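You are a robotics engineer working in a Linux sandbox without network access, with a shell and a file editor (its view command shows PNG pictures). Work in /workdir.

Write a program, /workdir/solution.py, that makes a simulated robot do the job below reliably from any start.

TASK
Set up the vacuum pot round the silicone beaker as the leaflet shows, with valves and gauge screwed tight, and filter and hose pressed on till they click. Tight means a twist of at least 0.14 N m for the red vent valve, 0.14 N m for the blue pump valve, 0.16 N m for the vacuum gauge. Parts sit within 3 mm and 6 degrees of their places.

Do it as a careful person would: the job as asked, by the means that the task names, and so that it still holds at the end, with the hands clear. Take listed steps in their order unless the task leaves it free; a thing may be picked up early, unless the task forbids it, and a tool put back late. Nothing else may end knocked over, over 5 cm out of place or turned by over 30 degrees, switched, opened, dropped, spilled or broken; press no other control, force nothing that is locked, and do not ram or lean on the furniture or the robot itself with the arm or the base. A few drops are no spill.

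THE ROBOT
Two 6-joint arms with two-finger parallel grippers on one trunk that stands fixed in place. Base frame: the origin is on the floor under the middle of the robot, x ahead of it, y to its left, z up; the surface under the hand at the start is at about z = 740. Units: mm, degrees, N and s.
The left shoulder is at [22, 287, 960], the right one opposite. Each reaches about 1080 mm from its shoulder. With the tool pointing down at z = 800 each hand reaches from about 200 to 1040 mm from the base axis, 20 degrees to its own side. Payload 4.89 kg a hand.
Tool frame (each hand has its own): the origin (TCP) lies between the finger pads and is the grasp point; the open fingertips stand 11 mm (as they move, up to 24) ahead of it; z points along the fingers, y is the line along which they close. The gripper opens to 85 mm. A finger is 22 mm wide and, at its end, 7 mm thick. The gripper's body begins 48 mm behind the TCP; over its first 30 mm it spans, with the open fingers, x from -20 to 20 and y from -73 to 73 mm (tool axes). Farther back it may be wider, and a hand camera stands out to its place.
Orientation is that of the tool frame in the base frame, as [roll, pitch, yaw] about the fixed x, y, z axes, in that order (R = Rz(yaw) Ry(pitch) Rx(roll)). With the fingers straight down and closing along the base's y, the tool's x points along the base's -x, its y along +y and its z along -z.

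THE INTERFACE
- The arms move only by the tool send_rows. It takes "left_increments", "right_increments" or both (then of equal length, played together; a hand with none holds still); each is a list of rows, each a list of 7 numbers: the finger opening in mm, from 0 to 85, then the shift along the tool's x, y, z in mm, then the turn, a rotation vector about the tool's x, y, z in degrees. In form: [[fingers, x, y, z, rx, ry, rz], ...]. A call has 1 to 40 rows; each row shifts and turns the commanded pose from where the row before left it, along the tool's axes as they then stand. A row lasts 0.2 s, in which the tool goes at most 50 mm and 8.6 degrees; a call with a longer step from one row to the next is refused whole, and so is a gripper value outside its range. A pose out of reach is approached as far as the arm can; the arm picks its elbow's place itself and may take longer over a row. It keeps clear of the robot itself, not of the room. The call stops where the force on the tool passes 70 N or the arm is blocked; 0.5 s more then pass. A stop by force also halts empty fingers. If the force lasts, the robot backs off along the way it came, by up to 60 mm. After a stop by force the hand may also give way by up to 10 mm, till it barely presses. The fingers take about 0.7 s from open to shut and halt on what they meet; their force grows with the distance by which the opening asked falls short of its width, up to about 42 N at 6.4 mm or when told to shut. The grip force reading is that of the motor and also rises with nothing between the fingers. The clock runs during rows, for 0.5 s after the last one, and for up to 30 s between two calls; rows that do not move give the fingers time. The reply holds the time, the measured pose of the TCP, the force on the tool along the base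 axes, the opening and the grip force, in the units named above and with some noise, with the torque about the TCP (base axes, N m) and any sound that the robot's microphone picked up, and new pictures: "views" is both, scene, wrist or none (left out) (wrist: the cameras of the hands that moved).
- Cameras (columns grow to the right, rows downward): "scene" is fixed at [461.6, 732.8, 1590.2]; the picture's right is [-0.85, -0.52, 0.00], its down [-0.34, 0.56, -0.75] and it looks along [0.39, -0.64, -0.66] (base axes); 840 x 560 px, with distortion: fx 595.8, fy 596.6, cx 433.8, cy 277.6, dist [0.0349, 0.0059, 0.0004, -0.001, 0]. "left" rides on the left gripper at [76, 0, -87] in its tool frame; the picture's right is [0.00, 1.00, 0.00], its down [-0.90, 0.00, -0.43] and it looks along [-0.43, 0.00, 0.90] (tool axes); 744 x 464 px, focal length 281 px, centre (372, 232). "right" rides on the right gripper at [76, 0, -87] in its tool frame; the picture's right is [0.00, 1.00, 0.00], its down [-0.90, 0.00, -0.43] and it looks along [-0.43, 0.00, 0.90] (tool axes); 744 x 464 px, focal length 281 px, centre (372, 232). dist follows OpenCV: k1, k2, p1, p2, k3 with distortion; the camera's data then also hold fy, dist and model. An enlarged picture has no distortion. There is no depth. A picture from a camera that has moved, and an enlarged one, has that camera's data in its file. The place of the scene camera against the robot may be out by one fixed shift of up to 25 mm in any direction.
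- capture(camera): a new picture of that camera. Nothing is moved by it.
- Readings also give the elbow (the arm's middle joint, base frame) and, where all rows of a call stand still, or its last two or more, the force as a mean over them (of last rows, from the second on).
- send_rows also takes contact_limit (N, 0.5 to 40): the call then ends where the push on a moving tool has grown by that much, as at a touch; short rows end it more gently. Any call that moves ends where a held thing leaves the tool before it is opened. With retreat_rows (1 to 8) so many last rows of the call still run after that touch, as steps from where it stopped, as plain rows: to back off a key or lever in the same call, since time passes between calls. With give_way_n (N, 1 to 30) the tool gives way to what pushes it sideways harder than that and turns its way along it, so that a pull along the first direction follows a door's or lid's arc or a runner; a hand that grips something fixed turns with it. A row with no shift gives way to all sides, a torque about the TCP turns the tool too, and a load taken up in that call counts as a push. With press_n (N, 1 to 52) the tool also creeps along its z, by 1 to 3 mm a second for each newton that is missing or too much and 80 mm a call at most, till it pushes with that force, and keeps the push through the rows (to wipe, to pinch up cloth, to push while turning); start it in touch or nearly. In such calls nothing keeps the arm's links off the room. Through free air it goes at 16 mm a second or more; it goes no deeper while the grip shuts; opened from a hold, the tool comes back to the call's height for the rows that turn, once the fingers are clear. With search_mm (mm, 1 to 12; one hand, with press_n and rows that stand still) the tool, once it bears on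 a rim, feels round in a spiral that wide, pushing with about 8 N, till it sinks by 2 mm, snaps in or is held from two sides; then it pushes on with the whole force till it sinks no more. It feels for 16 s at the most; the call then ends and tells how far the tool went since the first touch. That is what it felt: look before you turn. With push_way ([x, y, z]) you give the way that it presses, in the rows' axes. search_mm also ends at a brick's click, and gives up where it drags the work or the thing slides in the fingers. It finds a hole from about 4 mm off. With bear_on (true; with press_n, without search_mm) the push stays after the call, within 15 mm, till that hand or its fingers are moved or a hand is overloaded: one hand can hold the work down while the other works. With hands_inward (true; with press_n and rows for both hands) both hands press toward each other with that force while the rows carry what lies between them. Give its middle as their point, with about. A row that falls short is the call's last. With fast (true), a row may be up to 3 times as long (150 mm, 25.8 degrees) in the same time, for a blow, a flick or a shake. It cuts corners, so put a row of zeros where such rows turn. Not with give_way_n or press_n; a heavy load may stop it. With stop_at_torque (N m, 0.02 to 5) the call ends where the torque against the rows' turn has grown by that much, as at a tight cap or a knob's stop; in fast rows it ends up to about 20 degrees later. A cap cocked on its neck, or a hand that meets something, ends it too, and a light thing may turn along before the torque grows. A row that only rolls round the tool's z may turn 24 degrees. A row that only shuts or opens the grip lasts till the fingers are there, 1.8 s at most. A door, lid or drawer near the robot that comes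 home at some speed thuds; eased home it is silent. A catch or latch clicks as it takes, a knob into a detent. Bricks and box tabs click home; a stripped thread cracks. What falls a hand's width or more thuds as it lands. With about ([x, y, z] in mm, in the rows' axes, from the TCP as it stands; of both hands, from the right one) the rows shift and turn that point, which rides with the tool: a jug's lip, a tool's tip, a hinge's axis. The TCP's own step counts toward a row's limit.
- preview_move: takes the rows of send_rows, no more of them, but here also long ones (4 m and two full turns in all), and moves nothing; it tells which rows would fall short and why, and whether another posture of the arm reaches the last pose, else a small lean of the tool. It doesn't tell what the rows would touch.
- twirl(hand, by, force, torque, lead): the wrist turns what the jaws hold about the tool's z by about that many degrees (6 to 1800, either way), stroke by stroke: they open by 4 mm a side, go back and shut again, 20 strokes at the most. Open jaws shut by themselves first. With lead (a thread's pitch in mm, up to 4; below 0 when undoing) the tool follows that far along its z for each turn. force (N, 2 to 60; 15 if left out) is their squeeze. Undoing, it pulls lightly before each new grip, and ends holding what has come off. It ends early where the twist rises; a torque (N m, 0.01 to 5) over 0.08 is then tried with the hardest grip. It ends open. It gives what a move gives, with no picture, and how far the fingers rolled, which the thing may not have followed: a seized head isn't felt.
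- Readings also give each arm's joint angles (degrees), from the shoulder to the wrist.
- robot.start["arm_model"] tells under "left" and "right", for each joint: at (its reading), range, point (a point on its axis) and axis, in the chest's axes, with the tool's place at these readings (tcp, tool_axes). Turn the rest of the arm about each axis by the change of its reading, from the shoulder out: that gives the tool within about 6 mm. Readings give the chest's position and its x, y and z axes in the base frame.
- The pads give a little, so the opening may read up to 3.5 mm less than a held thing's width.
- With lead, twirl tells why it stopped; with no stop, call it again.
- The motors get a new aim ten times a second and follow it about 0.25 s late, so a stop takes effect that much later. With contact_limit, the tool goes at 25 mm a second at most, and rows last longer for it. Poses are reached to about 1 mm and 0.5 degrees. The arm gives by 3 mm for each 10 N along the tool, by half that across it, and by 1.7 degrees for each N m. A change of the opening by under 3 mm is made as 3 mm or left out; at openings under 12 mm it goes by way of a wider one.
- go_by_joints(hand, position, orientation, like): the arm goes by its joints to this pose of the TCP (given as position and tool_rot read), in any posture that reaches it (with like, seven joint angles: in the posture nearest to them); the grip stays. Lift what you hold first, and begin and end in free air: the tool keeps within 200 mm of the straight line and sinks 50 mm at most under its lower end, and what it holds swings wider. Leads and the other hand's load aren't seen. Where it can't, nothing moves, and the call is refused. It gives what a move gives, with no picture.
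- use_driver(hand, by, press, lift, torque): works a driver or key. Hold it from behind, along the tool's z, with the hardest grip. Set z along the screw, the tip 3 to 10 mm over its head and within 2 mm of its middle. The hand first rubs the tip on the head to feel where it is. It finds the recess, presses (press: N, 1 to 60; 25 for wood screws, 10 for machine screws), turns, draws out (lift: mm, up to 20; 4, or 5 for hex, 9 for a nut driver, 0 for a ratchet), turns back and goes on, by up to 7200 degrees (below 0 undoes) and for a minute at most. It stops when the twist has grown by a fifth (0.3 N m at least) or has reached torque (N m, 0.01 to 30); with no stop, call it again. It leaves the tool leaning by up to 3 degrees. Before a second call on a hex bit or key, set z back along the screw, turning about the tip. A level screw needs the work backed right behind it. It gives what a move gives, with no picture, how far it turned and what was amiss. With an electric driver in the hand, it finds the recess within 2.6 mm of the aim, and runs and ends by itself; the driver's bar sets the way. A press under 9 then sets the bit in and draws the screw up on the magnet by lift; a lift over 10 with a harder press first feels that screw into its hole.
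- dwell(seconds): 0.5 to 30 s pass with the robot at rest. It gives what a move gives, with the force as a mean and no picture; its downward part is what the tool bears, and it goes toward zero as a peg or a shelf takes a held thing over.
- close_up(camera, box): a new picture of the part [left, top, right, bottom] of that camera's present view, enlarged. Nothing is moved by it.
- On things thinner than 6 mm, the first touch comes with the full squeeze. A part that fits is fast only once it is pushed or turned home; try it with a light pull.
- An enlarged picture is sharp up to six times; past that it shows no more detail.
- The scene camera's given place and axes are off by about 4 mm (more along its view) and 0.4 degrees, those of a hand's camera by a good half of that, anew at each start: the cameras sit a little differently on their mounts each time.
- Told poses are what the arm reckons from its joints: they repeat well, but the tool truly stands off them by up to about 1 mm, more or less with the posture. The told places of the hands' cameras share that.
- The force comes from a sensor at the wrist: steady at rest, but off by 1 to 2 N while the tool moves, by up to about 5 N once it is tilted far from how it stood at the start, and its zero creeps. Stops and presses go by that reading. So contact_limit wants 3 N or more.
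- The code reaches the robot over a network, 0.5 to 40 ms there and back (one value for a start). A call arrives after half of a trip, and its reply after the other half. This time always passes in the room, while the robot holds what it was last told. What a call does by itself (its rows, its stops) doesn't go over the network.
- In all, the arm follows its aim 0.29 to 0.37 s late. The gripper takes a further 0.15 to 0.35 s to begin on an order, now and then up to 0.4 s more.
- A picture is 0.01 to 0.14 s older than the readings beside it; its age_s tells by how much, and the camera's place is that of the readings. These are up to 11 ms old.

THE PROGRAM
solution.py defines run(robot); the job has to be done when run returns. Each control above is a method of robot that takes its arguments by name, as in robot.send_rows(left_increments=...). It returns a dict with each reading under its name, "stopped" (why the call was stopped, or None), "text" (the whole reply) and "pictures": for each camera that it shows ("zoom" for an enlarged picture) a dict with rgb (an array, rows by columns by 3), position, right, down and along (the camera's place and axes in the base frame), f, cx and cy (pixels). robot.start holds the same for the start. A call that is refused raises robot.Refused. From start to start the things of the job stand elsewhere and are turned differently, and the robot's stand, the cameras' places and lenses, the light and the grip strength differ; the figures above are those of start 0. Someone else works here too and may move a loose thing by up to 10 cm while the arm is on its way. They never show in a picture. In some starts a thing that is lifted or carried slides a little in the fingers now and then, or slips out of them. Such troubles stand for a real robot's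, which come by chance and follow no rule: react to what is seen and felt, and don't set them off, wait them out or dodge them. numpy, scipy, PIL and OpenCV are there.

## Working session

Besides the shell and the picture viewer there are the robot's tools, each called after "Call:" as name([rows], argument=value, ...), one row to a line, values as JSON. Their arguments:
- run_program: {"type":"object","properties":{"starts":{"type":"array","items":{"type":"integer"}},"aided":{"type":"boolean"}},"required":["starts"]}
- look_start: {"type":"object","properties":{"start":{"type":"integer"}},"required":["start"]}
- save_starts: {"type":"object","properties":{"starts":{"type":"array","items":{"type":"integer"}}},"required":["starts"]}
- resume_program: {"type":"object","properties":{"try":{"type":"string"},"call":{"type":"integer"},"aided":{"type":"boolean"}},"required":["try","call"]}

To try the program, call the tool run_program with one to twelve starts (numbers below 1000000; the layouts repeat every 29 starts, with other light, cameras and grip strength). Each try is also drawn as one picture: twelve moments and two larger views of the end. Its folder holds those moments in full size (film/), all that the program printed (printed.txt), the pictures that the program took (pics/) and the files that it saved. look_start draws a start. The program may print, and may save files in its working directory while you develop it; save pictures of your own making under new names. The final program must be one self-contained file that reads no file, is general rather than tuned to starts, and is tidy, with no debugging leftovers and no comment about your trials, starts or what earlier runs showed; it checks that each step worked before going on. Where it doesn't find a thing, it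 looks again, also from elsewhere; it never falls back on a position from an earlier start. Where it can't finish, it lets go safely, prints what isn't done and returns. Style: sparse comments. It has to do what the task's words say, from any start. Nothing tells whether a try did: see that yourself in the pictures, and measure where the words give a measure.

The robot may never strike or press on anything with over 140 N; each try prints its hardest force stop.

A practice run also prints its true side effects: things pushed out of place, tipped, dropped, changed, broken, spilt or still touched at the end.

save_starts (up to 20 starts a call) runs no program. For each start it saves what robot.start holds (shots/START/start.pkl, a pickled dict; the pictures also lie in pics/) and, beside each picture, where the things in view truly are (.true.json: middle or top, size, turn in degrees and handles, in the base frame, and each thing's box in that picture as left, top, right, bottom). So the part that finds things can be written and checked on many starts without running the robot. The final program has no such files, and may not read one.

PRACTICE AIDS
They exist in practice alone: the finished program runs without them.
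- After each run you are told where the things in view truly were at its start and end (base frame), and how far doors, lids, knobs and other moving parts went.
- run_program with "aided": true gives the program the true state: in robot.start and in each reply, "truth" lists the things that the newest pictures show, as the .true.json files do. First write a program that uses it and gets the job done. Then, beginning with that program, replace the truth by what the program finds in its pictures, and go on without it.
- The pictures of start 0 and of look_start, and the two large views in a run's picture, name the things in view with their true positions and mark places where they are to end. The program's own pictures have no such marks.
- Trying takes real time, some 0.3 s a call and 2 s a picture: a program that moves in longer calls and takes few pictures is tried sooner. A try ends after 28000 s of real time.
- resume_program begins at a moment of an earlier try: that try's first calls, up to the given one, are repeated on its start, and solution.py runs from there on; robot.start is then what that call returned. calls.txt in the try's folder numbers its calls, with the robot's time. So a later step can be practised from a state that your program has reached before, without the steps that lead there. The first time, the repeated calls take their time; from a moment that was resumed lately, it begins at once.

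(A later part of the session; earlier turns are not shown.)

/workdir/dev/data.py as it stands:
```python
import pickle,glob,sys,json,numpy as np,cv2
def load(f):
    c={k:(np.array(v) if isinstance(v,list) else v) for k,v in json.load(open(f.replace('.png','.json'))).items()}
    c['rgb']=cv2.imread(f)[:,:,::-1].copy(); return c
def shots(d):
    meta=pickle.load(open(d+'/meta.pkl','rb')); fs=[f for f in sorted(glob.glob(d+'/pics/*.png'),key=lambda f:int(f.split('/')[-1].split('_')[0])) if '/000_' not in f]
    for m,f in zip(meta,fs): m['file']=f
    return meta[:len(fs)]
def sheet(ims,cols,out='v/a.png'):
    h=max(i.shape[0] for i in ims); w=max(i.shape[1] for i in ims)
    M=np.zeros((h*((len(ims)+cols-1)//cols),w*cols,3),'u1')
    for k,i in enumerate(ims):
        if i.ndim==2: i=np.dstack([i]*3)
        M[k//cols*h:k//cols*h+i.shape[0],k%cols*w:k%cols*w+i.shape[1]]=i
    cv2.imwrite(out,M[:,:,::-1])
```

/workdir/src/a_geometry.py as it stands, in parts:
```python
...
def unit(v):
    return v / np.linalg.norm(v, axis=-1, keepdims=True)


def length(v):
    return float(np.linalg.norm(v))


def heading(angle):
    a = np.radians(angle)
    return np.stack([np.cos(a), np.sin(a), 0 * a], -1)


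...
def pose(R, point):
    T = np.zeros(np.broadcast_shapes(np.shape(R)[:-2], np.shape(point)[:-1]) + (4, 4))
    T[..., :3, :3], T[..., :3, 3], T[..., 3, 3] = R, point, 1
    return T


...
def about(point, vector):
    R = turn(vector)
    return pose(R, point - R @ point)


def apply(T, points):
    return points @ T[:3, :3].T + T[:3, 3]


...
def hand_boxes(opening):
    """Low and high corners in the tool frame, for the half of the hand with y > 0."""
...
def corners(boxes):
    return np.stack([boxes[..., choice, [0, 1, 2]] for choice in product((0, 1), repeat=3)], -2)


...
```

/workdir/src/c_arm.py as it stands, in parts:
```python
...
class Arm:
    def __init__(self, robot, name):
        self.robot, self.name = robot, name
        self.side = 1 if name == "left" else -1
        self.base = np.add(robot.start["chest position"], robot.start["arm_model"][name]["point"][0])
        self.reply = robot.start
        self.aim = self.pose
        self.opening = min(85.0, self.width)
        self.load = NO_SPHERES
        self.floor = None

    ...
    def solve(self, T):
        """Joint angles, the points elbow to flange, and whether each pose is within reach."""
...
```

View /workdir/v/a.png

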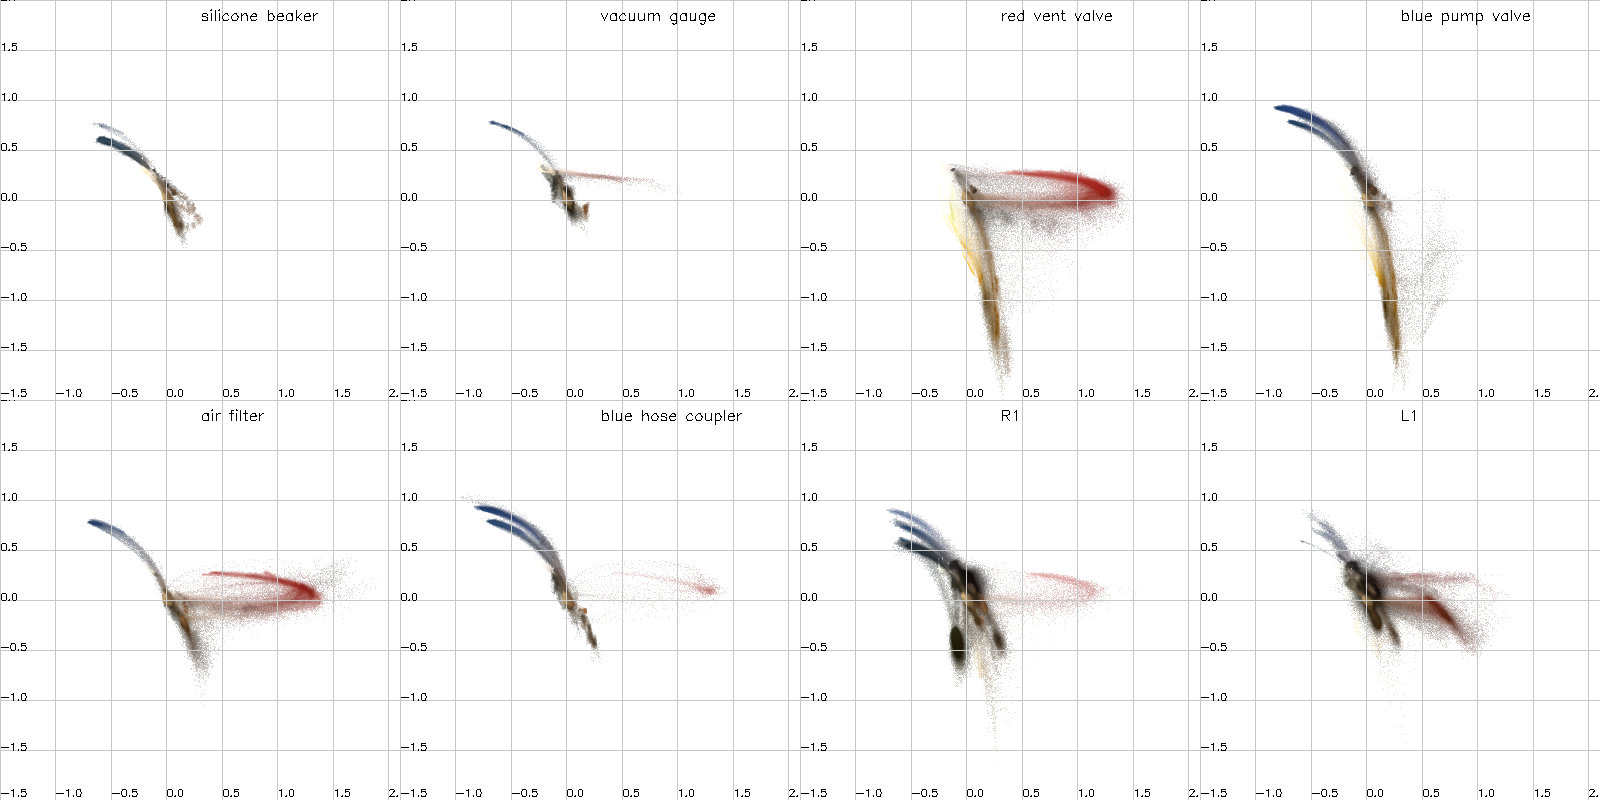

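```bash
cd /workdir; cat > src/b_shapes.py <<'E'


# ---------------------------------------------------------------- the parts' shapes

@dataclass
class Solid:
    """A cone's frustum from a to b, perhaps with a bore; paint names its colour, if it has a plain one."""
    a: np.ndarray
    b: np.ndarray
    ra: float
    rb: float
    paint: str = ""
    bore: float = 0.0
    opaque: bool = True

    def circle(self, end, radius, count):
        axis = unit(self.b - self.a)
        first = unit(np.cross(axis, Y if abs(axis[1]) < 0.9 else X))
        return end + radius * heading(np.arange(count) * 360 / count)[:, :2] @ [first, np.cross(axis, first)]

    def hull_points(self):
        return np.vstack([self.circle(self.a, self.ra, 64), self.circle(self.b, self.rb, 64)])

    def spheres(self):
        outer, span = max(self.ra, self.rb), length(self.b - self.a)
        size = min(outer, max(span / 2, 3), 0.25 * outer + 1.5, 10)
        found = []
        for t in np.linspace(min(size / span, 0.5), max(1 - size / span, 0.5), int(np.ceil(span / (1.5 * size)))):
            radius = self.ra + t * (self.rb - self.ra) - size
            for r in np.arange(radius, self.bore - 0.01, -2.5 * size) if radius > self.bore else [max(radius, 0)]:
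                found.append(self.circle(self.a + t * (self.b - self.a), r, int(4 * r / size) + 1))
        points = np.vstack(found)
        return np.c_[points, np.full(len(points), size)]


def post(low, high, radius, paint="", top=None, at=0 * Z, **more):
    return Solid(at + low * Z, at + high * Z, radius, top or radius, paint, **more)


def handle(side):
    bends = np.array([[83, -27, 72], [114.5, -25, 72], [114.5, 25, 72], [83, 27, 72]]) * [side, 1, 1]
    return [Solid(a, b, 3.5, 3.5) for a, b in zip(bends, bends[1:])]


def valve(paint):
    return [post(0, 11, 9.8, "brass"), post(11, 13, 8), post(13, 35.5, 13.3, paint),
            post(35.5, 39.5, 7.5), post(39.5, 54, 4.6, "brass")]


PORT = 60.0
SHAPES = {
    "pot": [post(0, 102, 88.5, bore=82.5), post(8, 16, 31, bore=27)] + handle(1) + handle(-1),
    "beaker": [post(0, 80, 25, top=28.5, bore=26.5)],
    "gasket": [post(0, 18, 97.5, "red", bore=91), post(7, 11, 91, bore=79.4)],
    "lid": [post(0, 12, 88.5, opaque=False), post(12, 34, 15.7), post(34, 43, 4.8, "brass"),
            post(12, 15, 15, "blue", at=PORT * X), post(15, 25, 4.8, "brass", at=PORT * X),
            post(12, 15, 15, "red", at=-PORT * X), post(15, 25, 4.8, "brass", at=-PORT * X)],
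    "red valve": valve("red"),
    "blue valve": valve("blue"),
    "gauge": [post(0, 11, 9.8, "brass"), post(17, 35, 22.5), post(35, 39, 23.5, bore=21)],
    "filter": [post(0, 16.5, 9.5, "red"), post(16.5, 20.5, 9.5, "bronze"), post(20.5, 36, 8.5, "bronze", top=7.2)],
    "coupler": [post(0, 16.5, 9.5, "blue"), post(16.5, 36, 9.5),
                Solid(np.array([9.5, 0, 27.5]), np.array([20.5, 0, 27.5]), 5, 4.5),
                Solid(np.array([20.5, 0, 27.5]), np.array([28, 0, 27.5]), 3.8, 3.8, "blue")],
}
SPHERES = {name: np.vstack([solid.spheres() for solid in solids]) for name, solids in SHAPES.items()}


def spheres_of(name, T):
    return np.c_[apply(T, SPHERES[name][:, :3]), SPHERES[name][:, 3]]


def middle_of(name, T):
    return apply(T, max(solid.b[2] for solid in SHAPES[name]) / 2 * Z)
E
cat > src/d_vision.py <<'E'


# ---------------------------------------------------------------- pictures

def ramp(value, low, high):
    return np.clip((value - low) / (high - low), 0, 1)


def chroma(rgb):
    log = np.log(rgb + 4)
    return log[..., [0, 2]] - log[..., [1]]


def painted(paint, rgb, tint):
    """From 0 to 1, how well colours match a paint; tint is the table's chroma in this camera."""
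    u, v = np.moveaxis(chroma(rgb) - tint, -1, 0)
    if paint == "red":
        return ramp(u + 0.25 * v, 0.25, 0.5)
    if paint == "blue":
        return ramp(v - u, 0.6, 1.0)
    if paint == "brass":
        return ramp(-v, 0.25, 0.6) * ramp(u, -0.25, -0.1)
    if paint == "bronze":
        return ramp(u - v, 0.12, 0.3) * ramp(-u, -0.5, -0.35)
    if paint == "pale":
        return ramp(v - u, 0.12, 0.3)
    return ramp(-np.hypot(u / 0.11, v / 0.2), -1.2, -0.8)


def frustum_blocks(solid, eye, points):
    """Which lines of sight from eye to points pass through the solid (all in its part's frame)."""
    span = length(solid.b - solid.a)
    axis, start, way = (solid.b - solid.a) / span, eye - solid.a, points - eye
    s0, ds = start @ axis, way @ axis + 1e-9
    ends = np.sort([(0.2 - s0) / ds, (span - 0.2 - s0) / ds], 0).clip(0, 1)
    off, drift = start - s0 * axis, way - np.outer(ds, axis)
    nearest = (-(drift @ off) / ((drift ** 2).sum(1) + 1e-9)).clip(*ends)
    t = np.array([ends[0], ends[1], nearest])
    radius = np.linalg.norm(off + t[..., None] * drift, axis=-1)
    outer = solid.ra + (solid.rb - solid.ra) * (s0 + t * ds) / span
    bore = solid.bore + outer - solid.rb if solid.bore else -1
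    return (ends[1] > ends[0]) & (radius < outer - 0.4).any(0) & (radius > bore + 0.4).any(0)


class View:
    """A hand camera's picture, with the hand as it stood."""

    def __init__(self, picture, tool, opening, camera_shift, tint):
        self.rgb = np.asarray(picture["rgb"], np.float32)
        self.tool, self.opening, self.tint = tool, opening, tint
        self.eye = np.asarray(picture["position"], float) + tool[:3, :3] @ camera_shift
        self.axes = np.array([picture["right"], picture["down"], picture["along"]], float)
        self.focal, self.centre = picture["f"], np.array([picture["cx"], picture["cy"]]) - 0.5
        self.size = np.array(self.rgb.shape[1::-1])

    def depth(self, points):
        return np.maximum((points - self.eye) @ self.axes[2], 1.0)

    def project(self, points):
        return self.centre + self.focal * ((points - self.eye) @ self.axes[:2].T) / self.depth(points)[..., None]

    def colours(self, pixels, blur=0.5):
        u, v = np.moveaxis(np.float32(pixels).clip(-10, 1e4), -1, 0)
        return cv2.remap(cv2.GaussianBlur(self.rgb, (0, 0), blur), u, v, cv2.INTER_LINEAR, borderMode=cv2.BORDER_REPLICATE)

    def hand_mask(self):
        mask = np.zeros(self.rgb.shape[:2], np.uint8)
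        for box, side in product(corners(hand_boxes(self.opening)[:5] + [[-1] * 3, [1] * 3]), (1, -1)):
            pixels = self.project(apply(self.tool, box * [1, side, 1])).clip(-2e4, 2e4)
            cv2.fillConvexPoly(mask, cv2.convexHull(np.int32(pixels)), 1)
        return mask

    def sees(self, points, things=(), hand=True):
        """Which points lie in the picture, hidden neither by the hand nor by the (solids, pose) things."""
        pixels = self.project(points)
        seen = (pixels > 2).all(1) & (pixels < self.size - 3).all(1)
        if hand:
            to_tool = np.linalg.inv(self.tool)
            eye = apply(to_tool, self.eye)
            way = apply(to_tool, points) - eye + 1e-9
            for (low, high), side in product(hand_boxes(self.opening)[:5], (1, -1)):
                t = np.sort([(corner * [1, side, 1] - eye) / way for corner in (low - 0.7, high + 0.7)], 0)
                seen &= t[0].max(1).clip(0) > t[1].min(1).clip(None, 1)
        for solids, T in things:
            inverse = np.linalg.inv(T)
            eye, local = apply(inverse, self.eye), apply(inverse, points)
            for solid in solids:
                if solid.opaque:
                    seen &= ~frustum_blocks(solid, eye, local)
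        return seen


def hull_edge(view, points, spacing):
    """Points along the outline of a convex body, and their outward normals in the picture."""
    pixels = view.project(points)
    order = cv2.convexHull(np.float32(pixels), returnPoints=False)[:, 0]
    order = np.r_[order, order[0]]
    sides = np.diff(pixels[order], axis=0)
    run = np.r_[0, np.cumsum(np.linalg.norm(sides, axis=1))]
    count = int(np.clip(run[-1] * view.depth(points).mean() / view.focal / spacing, 12, 160))
    at = (np.arange(count) + 0.5) * run[-1] / count
    k = np.searchsorted(run, at) - 1
    t = ((at - run[k]) / (run[k + 1] - run[k]))[:, None]
    return points[order[k]] * (1 - t) + points[order[k + 1]] * t, unit(sides[k])[:, ::-1] * [1, -1]


def outline(view, solids, T, others=()):
    """The visible edges of a part: points, outward normals and the paint within."""
    edges = []
    for solid in solids:
        spacing = 1.0 + solid.rb / 40
        edges.append((*hull_edge(view, apply(T, solid.hull_points()), spacing), solid.paint))
        if solid.bore:
            for radius in (solid.bore, solid.rb):
                edges.append((*hull_edge(view, apply(T, solid.circle(solid.b, radius, 128)), spacing), ""))
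    points, normals = (np.vstack([edge[k] for edge in edges]) for k in (0, 1))
    paints = np.concatenate([[edge[2]] * len(edge[0]) for edge in edges])
    seen = view.sees(points, [(solids, T), *others])
    return points[seen], normals[seen], paints[seen]


def edge_strengths(view, points, normals, paints, step):
    """How much each point looks like its edge, at 41 offsets of step mm along its normal."""
    scale = step * view.focal / view.depth(points)
    offsets = np.arange(-22, 23)[:, None] * (scale[:, None] * normals)[:, None]
    strip = view.colours(view.project(points)[:, None] + offsets, max(0.5, 0.5 * np.median(scale)))
    inner, outer = (strip[:, :-4] + strip[:, 1:-3]) / 2, (strip[:, 3:-1] + strip[:, 4:]) / 2
    contrast = np.linalg.norm(inner - outer, axis=2) / (np.linalg.norm(inner + outer, axis=2) / 2 + 30)
    strength = contrast / (contrast + 0.15)
    for paint in set(paints) - {""}:
        rows = paints == paint
        change = painted(paint, strip[rows, :-4], view.tint) - painted(paint, strip[rows, 4:], view.tint)
        strength[rows] *= 0.2 + 1.3 * change.clip(0)
    return strength


@dataclass
class Fit:
    pose: np.ndarray
    score: float = 0.0
    count: int = 0


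def fit_edges(views, edges_of, T, pivot, spread, frame=np.eye(3)):
    """Moves a part onto the pictures' edges; spread: its freedom along and about the frame's axes."""
    spread = np.asarray(spread, float)
    total, rng, result = np.zeros(6), np.random.default_rng(0), Fit(T)
    finest = max(0.1, min(0.4 * float(view.depth(pivot)) / view.focal for view in views))
    widest = max(finest, 0.11 * spread[:3].max())
    for stage, step in enumerate((widest, np.sqrt(widest * finest), finest, finest)):
        centre = pivot + frame @ (total * spread)[:3]
        now = pose(np.eye(3), centre - pivot) @ about(pivot, frame @ (total * spread)[3:]) @ T
        slopes, strengths = [], []
        for view in views:
            points, normals, paints = edges_of(view, now)
            if len(points):
                moves = [0 * points + axis for axis in frame.T] + [np.radians(np.cross(axis, points - centre)) for axis in frame.T]
                gain = view.depth(points) / view.focal / step
                slopes.append(np.stack([((view.project(points + 0.1 * move) - view.project(points)) * normals).sum(1) * 10 * gain
                                        for move in moves], 1) * spread)
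                strengths.append(edge_strengths(view, points, normals, paints, step))
        if sum(map(len, slopes)) < 12:
            return Fit(T)
        slope, strength = np.vstack(slopes), np.vstack(strengths)
        rows = np.arange(len(slope))

        def quality(changes):
            at = (changes @ slope.T + 20).clip(0, 39.999)
            low = at.astype(int)
            return (strength[rows, low] * (1 + low - at) + strength[rows, low + 1] * (at - low)).mean(-1)

        change = np.zeros(6)
        if stage < 2:
            width = np.minimum(1.0, (10 if stage else 20) / (abs(slope).max(0) + 1e-9))
            for _ in range(6):
                trials = change + width * rng.standard_normal((400, 6))
                best = trials[np.argsort(0.01 * ((trials + total) ** 2).sum(1) - quality(trials))[:12]]
                change, width = best[0], 0.5 * width + 0.25 * best.std(0)
        else:
            for window in (4.0, 3.0, 2.0, 2.0):
                pull = np.exp(-0.5 * ((np.arange(41) - 20 - (slope @ change)[:, None]) / window) ** 2)
                peak = (strength * pull)[:, 1:-1].argmax(1) + 1
                for _ in range(2):
                    peak = (peak + strength[rows[:, None], peak[:, None] + [-1, 0, 1]].argmax(1) - 1).clip(1, 39)
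                before, top, after = (strength[rows, peak + k] for k in (-1, 0, 1))
                found = peak - 20 + ((after - before) / (4 * top - 2 * before - 2 * after).clip(1e-6)).clip(-1, 1)
                weight = (top * step / 0.6) ** 2 / (1 + ((found - slope @ change) / window) ** 2) ** 2
                change = np.linalg.solve((slope.T * weight) @ slope + np.eye(6), (slope.T * weight) @ found - total)
        total += change
        result = Fit(pose(np.eye(3), frame @ (total * spread)[:3]) @ about(pivot, frame @ (total * spread)[3:]) @ T,
                     float(quality(change)), len(rows))
    return result


def fit_part(views, name, T, spread, frame=np.eye(3), others=(), solids=None):
    solids = solids or SHAPES[name]
    return fit_edges(views, lambda view, at: outline(view, solids, at, others), T, middle_of(name, T), spread, frame)
E
cat > dev/lib.py <<'E'
import sys,glob,time; sys.path.insert(0,'/workdir/dev')
from data import *
for f in sorted(glob.glob('/workdir/src/[a-e]_*.py')): exec(compile(open(f).read(),f,'exec'))
np.set_printoptions(precision=2, suppress=True, linewidth=200)
NAMES={'pot':'vacuum pot','beaker':'silicone beaker','gasket':'rubber gasket','lid':'acrylic lid','red valve':'red vent valve','blue valve':'blue pump valve','gauge':'vacuum gauge','filter':'air filter','coupler':'blue hose coupler'}
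def tint_of(m):
    im=load(m['file'])['rgb'].astype('f4'); return np.median(chroma(im[20:240,260:500]).reshape(-1,2),0)
def mkview(m,tint,shift=np.zeros(3)): return View(load(m['file']),m['T'],m['w'],shift,tint)
def draw(view,pts,k=1,im=None,col=(0,255,0),gain=1.):
    if im is None: im=cv2.resize(np.clip(view.rgb*gain,0,255).astype('u1'),None,fx=k,fy=k,interpolation=cv2.INTER_CUBIC)
    for p in (view.project(pts)+.5)*k-.5: cv2.circle(im,(int(p[0]*16),int(p[1]*16)),14,col,-1,cv2.LINE_AA,4)
    return im
E
python3 - <<'E'
import sys; sys.path.insert(0,'dev')
from lib import *
print({k:len(v) for k,v in SPHERES.items()})
M=[m for m in shots('runs/020_start31') if m['label']=='fingers']
ims=[]
for m in M:
    v=mkview(m,np.zeros(2)); b=corners(hand_boxes(m['w'])[:2]).reshape(-1,3); P=apply(m['T'],np.vstack([b,b*[1,-1,1]]))
    ims.append(draw(v,P,2,gain=2.)[80:620])
sheet(ims,1)
E
```

```text
{'pot': 412, 'beaker': 62, 'gasket': 306, 'lid': 480, 'red valve': 70, 'blue valve': 70, 'gauge': 58, 'filter': 43, 'coupler': 61}
```

View /workdir/v/a.png

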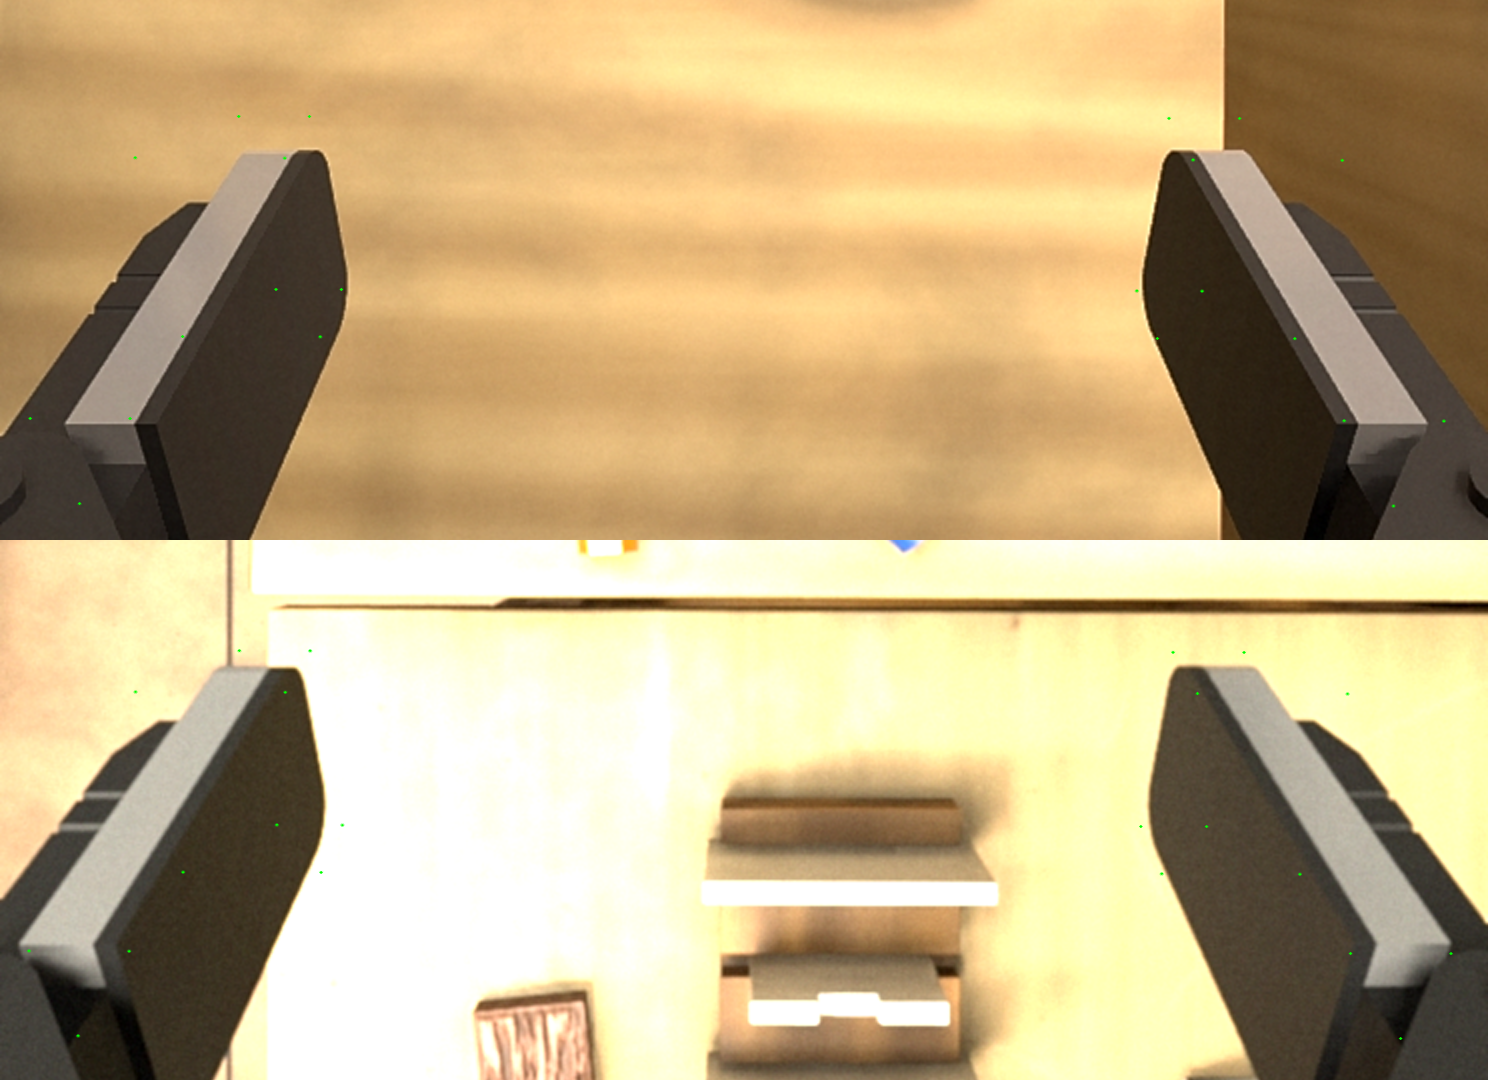

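```bash
cd /workdir; ls; ls src dev runs; wc -l src/*; cat src/a_geometry.py src/b_shapes.py
```

```text
dev
pics
runs
shots
solution.py
src
start0
v
dev:
base0.py
data.py
dbg.py
e1.py
e10.py
e11.py
e12.py
e13.py
e14.py
e15.py
e2.py
e3.py
e4.py
e5.py
e6.py
e7.py
e8.py
e9.py
hand.py
kin0.py
lib.py
mont.py
ortho.py

runs:
001_start0
004_start0
005_start0
006_start0
007_start0
008_start0
009_start0
010_start0
011_start0
012_start0
013_start0
014_start0
015_start0
015_start1
015_start2
015_start3
015_start4
015_start5
016_start0
017_start0
018_start0
019_start0
020_start29
020_start30
020_start31
020_start32
020_start33
020_start34
020_start35
020_start36
020_start37
020_start38
020_start39
020_start40

src:
a_geometry.py
b_shapes.py
c_arm.py
d_vision.py
  142 src/a_geometry.py
   74 src/b_shapes.py
  178 src/c_arm.py
  197 src/d_vision.py
  591 total
"""Sets up the vacuum pot: beaker, gasket, lid, valves, gauge, filter and hose.

Units are mm, degrees, N and N m. Poses are 4 x 4 matrices in the base frame. A part's own
frame has its origin in the middle of its foot and its z along its axis.
"""
from dataclasses import dataclass, replace
from itertools import product

import cv2
import numpy as np
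from scipy.spatial.transform import Rotation

X, Y, Z = np.eye(3)
NO_SPHERES = np.zeros((0, 4))


class Trouble(Exception):
    """A step did not work."""


# ---------------------------------------------------------------- geometry

def unit(v):
    return v / np.linalg.norm(v, axis=-1, keepdims=True)


def length(v):
    return float(np.linalg.norm(v))


def heading(angle):
    a = np.radians(angle)
    return np.stack([np.cos(a), np.sin(a), 0 * a], -1)


def azimuth(v):
    return np.degrees(np.arctan2(v[..., 1], v[..., 0]))


def wrap(angle):
    return (angle + 180) % 360 - 180


def angle_between(a, b):
    return np.degrees(np.arccos(np.clip(unit(a) @ unit(b), -1, 1)))


def turn(vector):
    return Rotation.from_rotvec(vector, degrees=True).as_matrix()


def turn_vector(R):
    return Rotation.from_matrix(R).as_rotvec(degrees=True)


def pose(R, point):
    T = np.zeros(np.broadcast_shapes(np.shape(R)[:-2], np.shape(point)[:-1]) + (4, 4))
    T[..., :3, :3], T[..., :3, 3], T[..., 3, 3] = R, point, 1
    return T


def upright(point, yaw=0.0):
    return pose(turn(np.multiply.outer(yaw, Z)), point)


def lying(point, towards):
    axis = heading(towards)
    return pose(np.c_[Z, np.cross(axis, Z), axis], point)


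def shifted(T, by):
    return pose(T[..., :3, :3], T[..., :3, 3] + by)


def backed(T, distance):
    return shifted(T, -distance * T[..., :3, 2])


def about(point, vector):
    R = turn(vector)
    return pose(R, point - R @ point)


def apply(T, points):
    return points @ T[:3, :3].T + T[:3, 3]


def leaning(towards, lean, camera_high=True):
    """Tool orientation with the wrist leaning towards an azimuth."""
    out, sin, cos = heading(towards), np.sin(np.radians(lean)), np.cos(np.radians(lean))
    z = -out * sin - Z * cos
    x = (Z * sin - out * cos) * (1 if camera_high else -1)
    return np.c_[x, np.cross(z, x), z]


def between(A, B, step, swing, laps=0):
    """Poses from A to B; the turn about the vertical is made as such, so level things stay level."""
    qz, qw = Rotation.from_matrix(B[:3, :3] @ A[:3, :3].T).as_quat()[2:]
    yaw = wrap(2 * np.degrees(np.arctan2(qz, qw))) + 360 * laps
    rest = turn_vector(A[:3, :3].T @ turn(-yaw * Z) @ B[:3, :3])
    way = B[:3, 3] - A[:3, 3]
    rate = np.hypot(yaw, length(rest)) + abs(rest @ A[2, :3])
    count = int(np.ceil(max(1, length(way) / step, rate / swing)))
    t = np.arange(1, count + 1)[:, None] / count
    return pose(turn(t * yaw * Z) @ A[:3, :3] @ turn(t * rest), A[:3, 3] + t * way)


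# ---------------------------------------------------------------- the hand's shape

def fingertip(opening):
    """How far the fingertips stand ahead of the TCP."""
    return np.sqrt(57.15 ** 2 - (opening / 2 - 6) ** 2) - 32.83


def hand_boxes(opening):
    """Low and high corners in the tool frame, for the half of the hand with y > 0."""
    gap, tip = opening / 2, fingertip(opening)
    return np.array([
        [[-11, gap, tip - 38], [11, gap + 7, tip]],
        [[-11, gap, tip - 45], [11, gap + 14, tip - 7]],
        [[-15, gap, tip - 60], [15, gap + 31, tip - 44]],
        [[-19, 0, -58], [19, min(gap + 42, 78), min(tip - 58, -44)]],
        [[-21, 0, -100], [21, 75, -55]],
        [[-38, 0, -150], [38, 42, -100]],
        [[66, 0, -122], [100, 15, -89]],
        [[38, 0, -134], [75, 8, -108]],
        [[-58, 0, -128], [-32, 15, -88]]])


def corners(boxes):
    return np.stack([boxes[..., choice, [0, 1, 2]] for choice in product((0, 1), repeat=3)], -2)


def box_distance(points, low, high):
    out = np.maximum(low - points, points - high)
    return np.linalg.norm(np.maximum(out, 0), axis=-1) + np.minimum(out.max(-1), 0)


def segment_distance(points, a, b):
    d, v = (b - a)[:, None], points - a[:, None]
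    t = np.clip((v * d).sum(-1) / (d * d).sum(-1), 0, 1)
    return np.linalg.norm(v - t[..., None] * d, axis=-1)


# ---------------------------------------------------------------- the parts' shapes

@dataclass
class Solid:
    """A cone's frustum from a to b, perhaps with a bore; paint names its colour, if it has a plain one."""
    a: np.ndarray
    b: np.ndarray
    ra: float
    rb: float
    paint: str = ""
    bore: float = 0.0
    opaque: bool = True

    def circle(self, end, radius, count):
        axis = unit(self.b - self.a)
        first = unit(np.cross(axis, Y if abs(axis[1]) < 0.9 else X))
        return end + radius * heading(np.arange(count) * 360 / count)[:, :2] @ [first, np.cross(axis, first)]

    def hull_points(self):
        return np.vstack([self.circle(self.a, self.ra, 64), self.circle(self.b, self.rb, 64)])

    def spheres(self):
        outer, span = max(self.ra, self.rb), length(self.b - self.a)
        size = min(outer, max(span / 2, 3), 0.25 * outer + 1.5, 10)
        found = []
        for t in np.linspace(min(size / span, 0.5), max(1 - size / span, 0.5), int(np.ceil(span / (1.5 * size)))):
            radius = self.ra + t * (self.rb - self.ra) - size
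            for r in np.arange(radius, self.bore - 0.01, -2.5 * size) if radius > self.bore else [max(radius, 0)]:
                found.append(self.circle(self.a + t * (self.b - self.a), r, int(4 * r / size) + 1))
        points = np.vstack(found)
        return np.c_[points, np.full(len(points), size)]


def post(low, high, radius, paint="", top=None, at=0 * Z, **more):
    return Solid(at + low * Z, at + high * Z, radius, top or radius, paint, **more)


def handle(side):
    bends = np.array([[83, -27, 72], [114.5, -25, 72], [114.5, 25, 72], [83, 27, 72]]) * [side, 1, 1]
    return [Solid(a, b, 3.5, 3.5) for a, b in zip(bends, bends[1:])]


def valve(paint):
    return [post(0, 11, 9.8, "brass"), post(11, 13, 8), post(13, 35.5, 13.3, paint),
            post(35.5, 39.5, 7.5), post(39.5, 54, 4.6, "brass")]


PORT = 60.0
SHAPES = {
    "pot": [post(0, 102, 88.5, bore=82.5), post(8, 16, 31, bore=27)] + handle(1) + handle(-1),
    "beaker": [post(0, 80, 25, top=28.5, bore=26.5)],
    "gasket": [post(0, 18, 97.5, "red", bore=91), post(7, 11, 91, bore=79.4)],
    "lid": [post(0, 12, 88.5, opaque=False), post(12, 34, 15.7), post(34, 43, 4.8, "brass"),
            post(12, 15, 15, "blue", at=PORT * X), post(15, 25, 4.8, "brass", at=PORT * X),
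            post(12, 15, 15, "red", at=-PORT * X), post(15, 25, 4.8, "brass", at=-PORT * X)],
    "red valve": valve("red"),
    "blue valve": valve("blue"),
    "gauge": [post(0, 11, 9.8, "brass"), post(17, 35, 22.5), post(35, 39, 23.5, bore=21)],
    "filter": [post(0, 16.5, 9.5, "red"), post(16.5, 20.5, 9.5, "bronze"), post(20.5, 36, 8.5, "bronze", top=7.2)],
    "coupler": [post(0, 16.5, 9.5, "blue"), post(16.5, 36, 9.5),
                Solid(np.array([9.5, 0, 27.5]), np.array([20.5, 0, 27.5]), 5, 4.5),
                Solid(np.array([20.5, 0, 27.5]), np.array([28, 0, 27.5]), 3.8, 3.8, "blue")],
}
SPHERES = {name: np.vstack([solid.spheres() for solid in solids]) for name, solids in SHAPES.items()}


def spheres_of(name, T):
    return np.c_[apply(T, SPHERES[name][:, :3]), SPHERES[name][:, 3]]


def middle_of(name, T):
    return apply(T, max(solid.b[2] for solid in SHAPES[name]) / 2 * Z)
```

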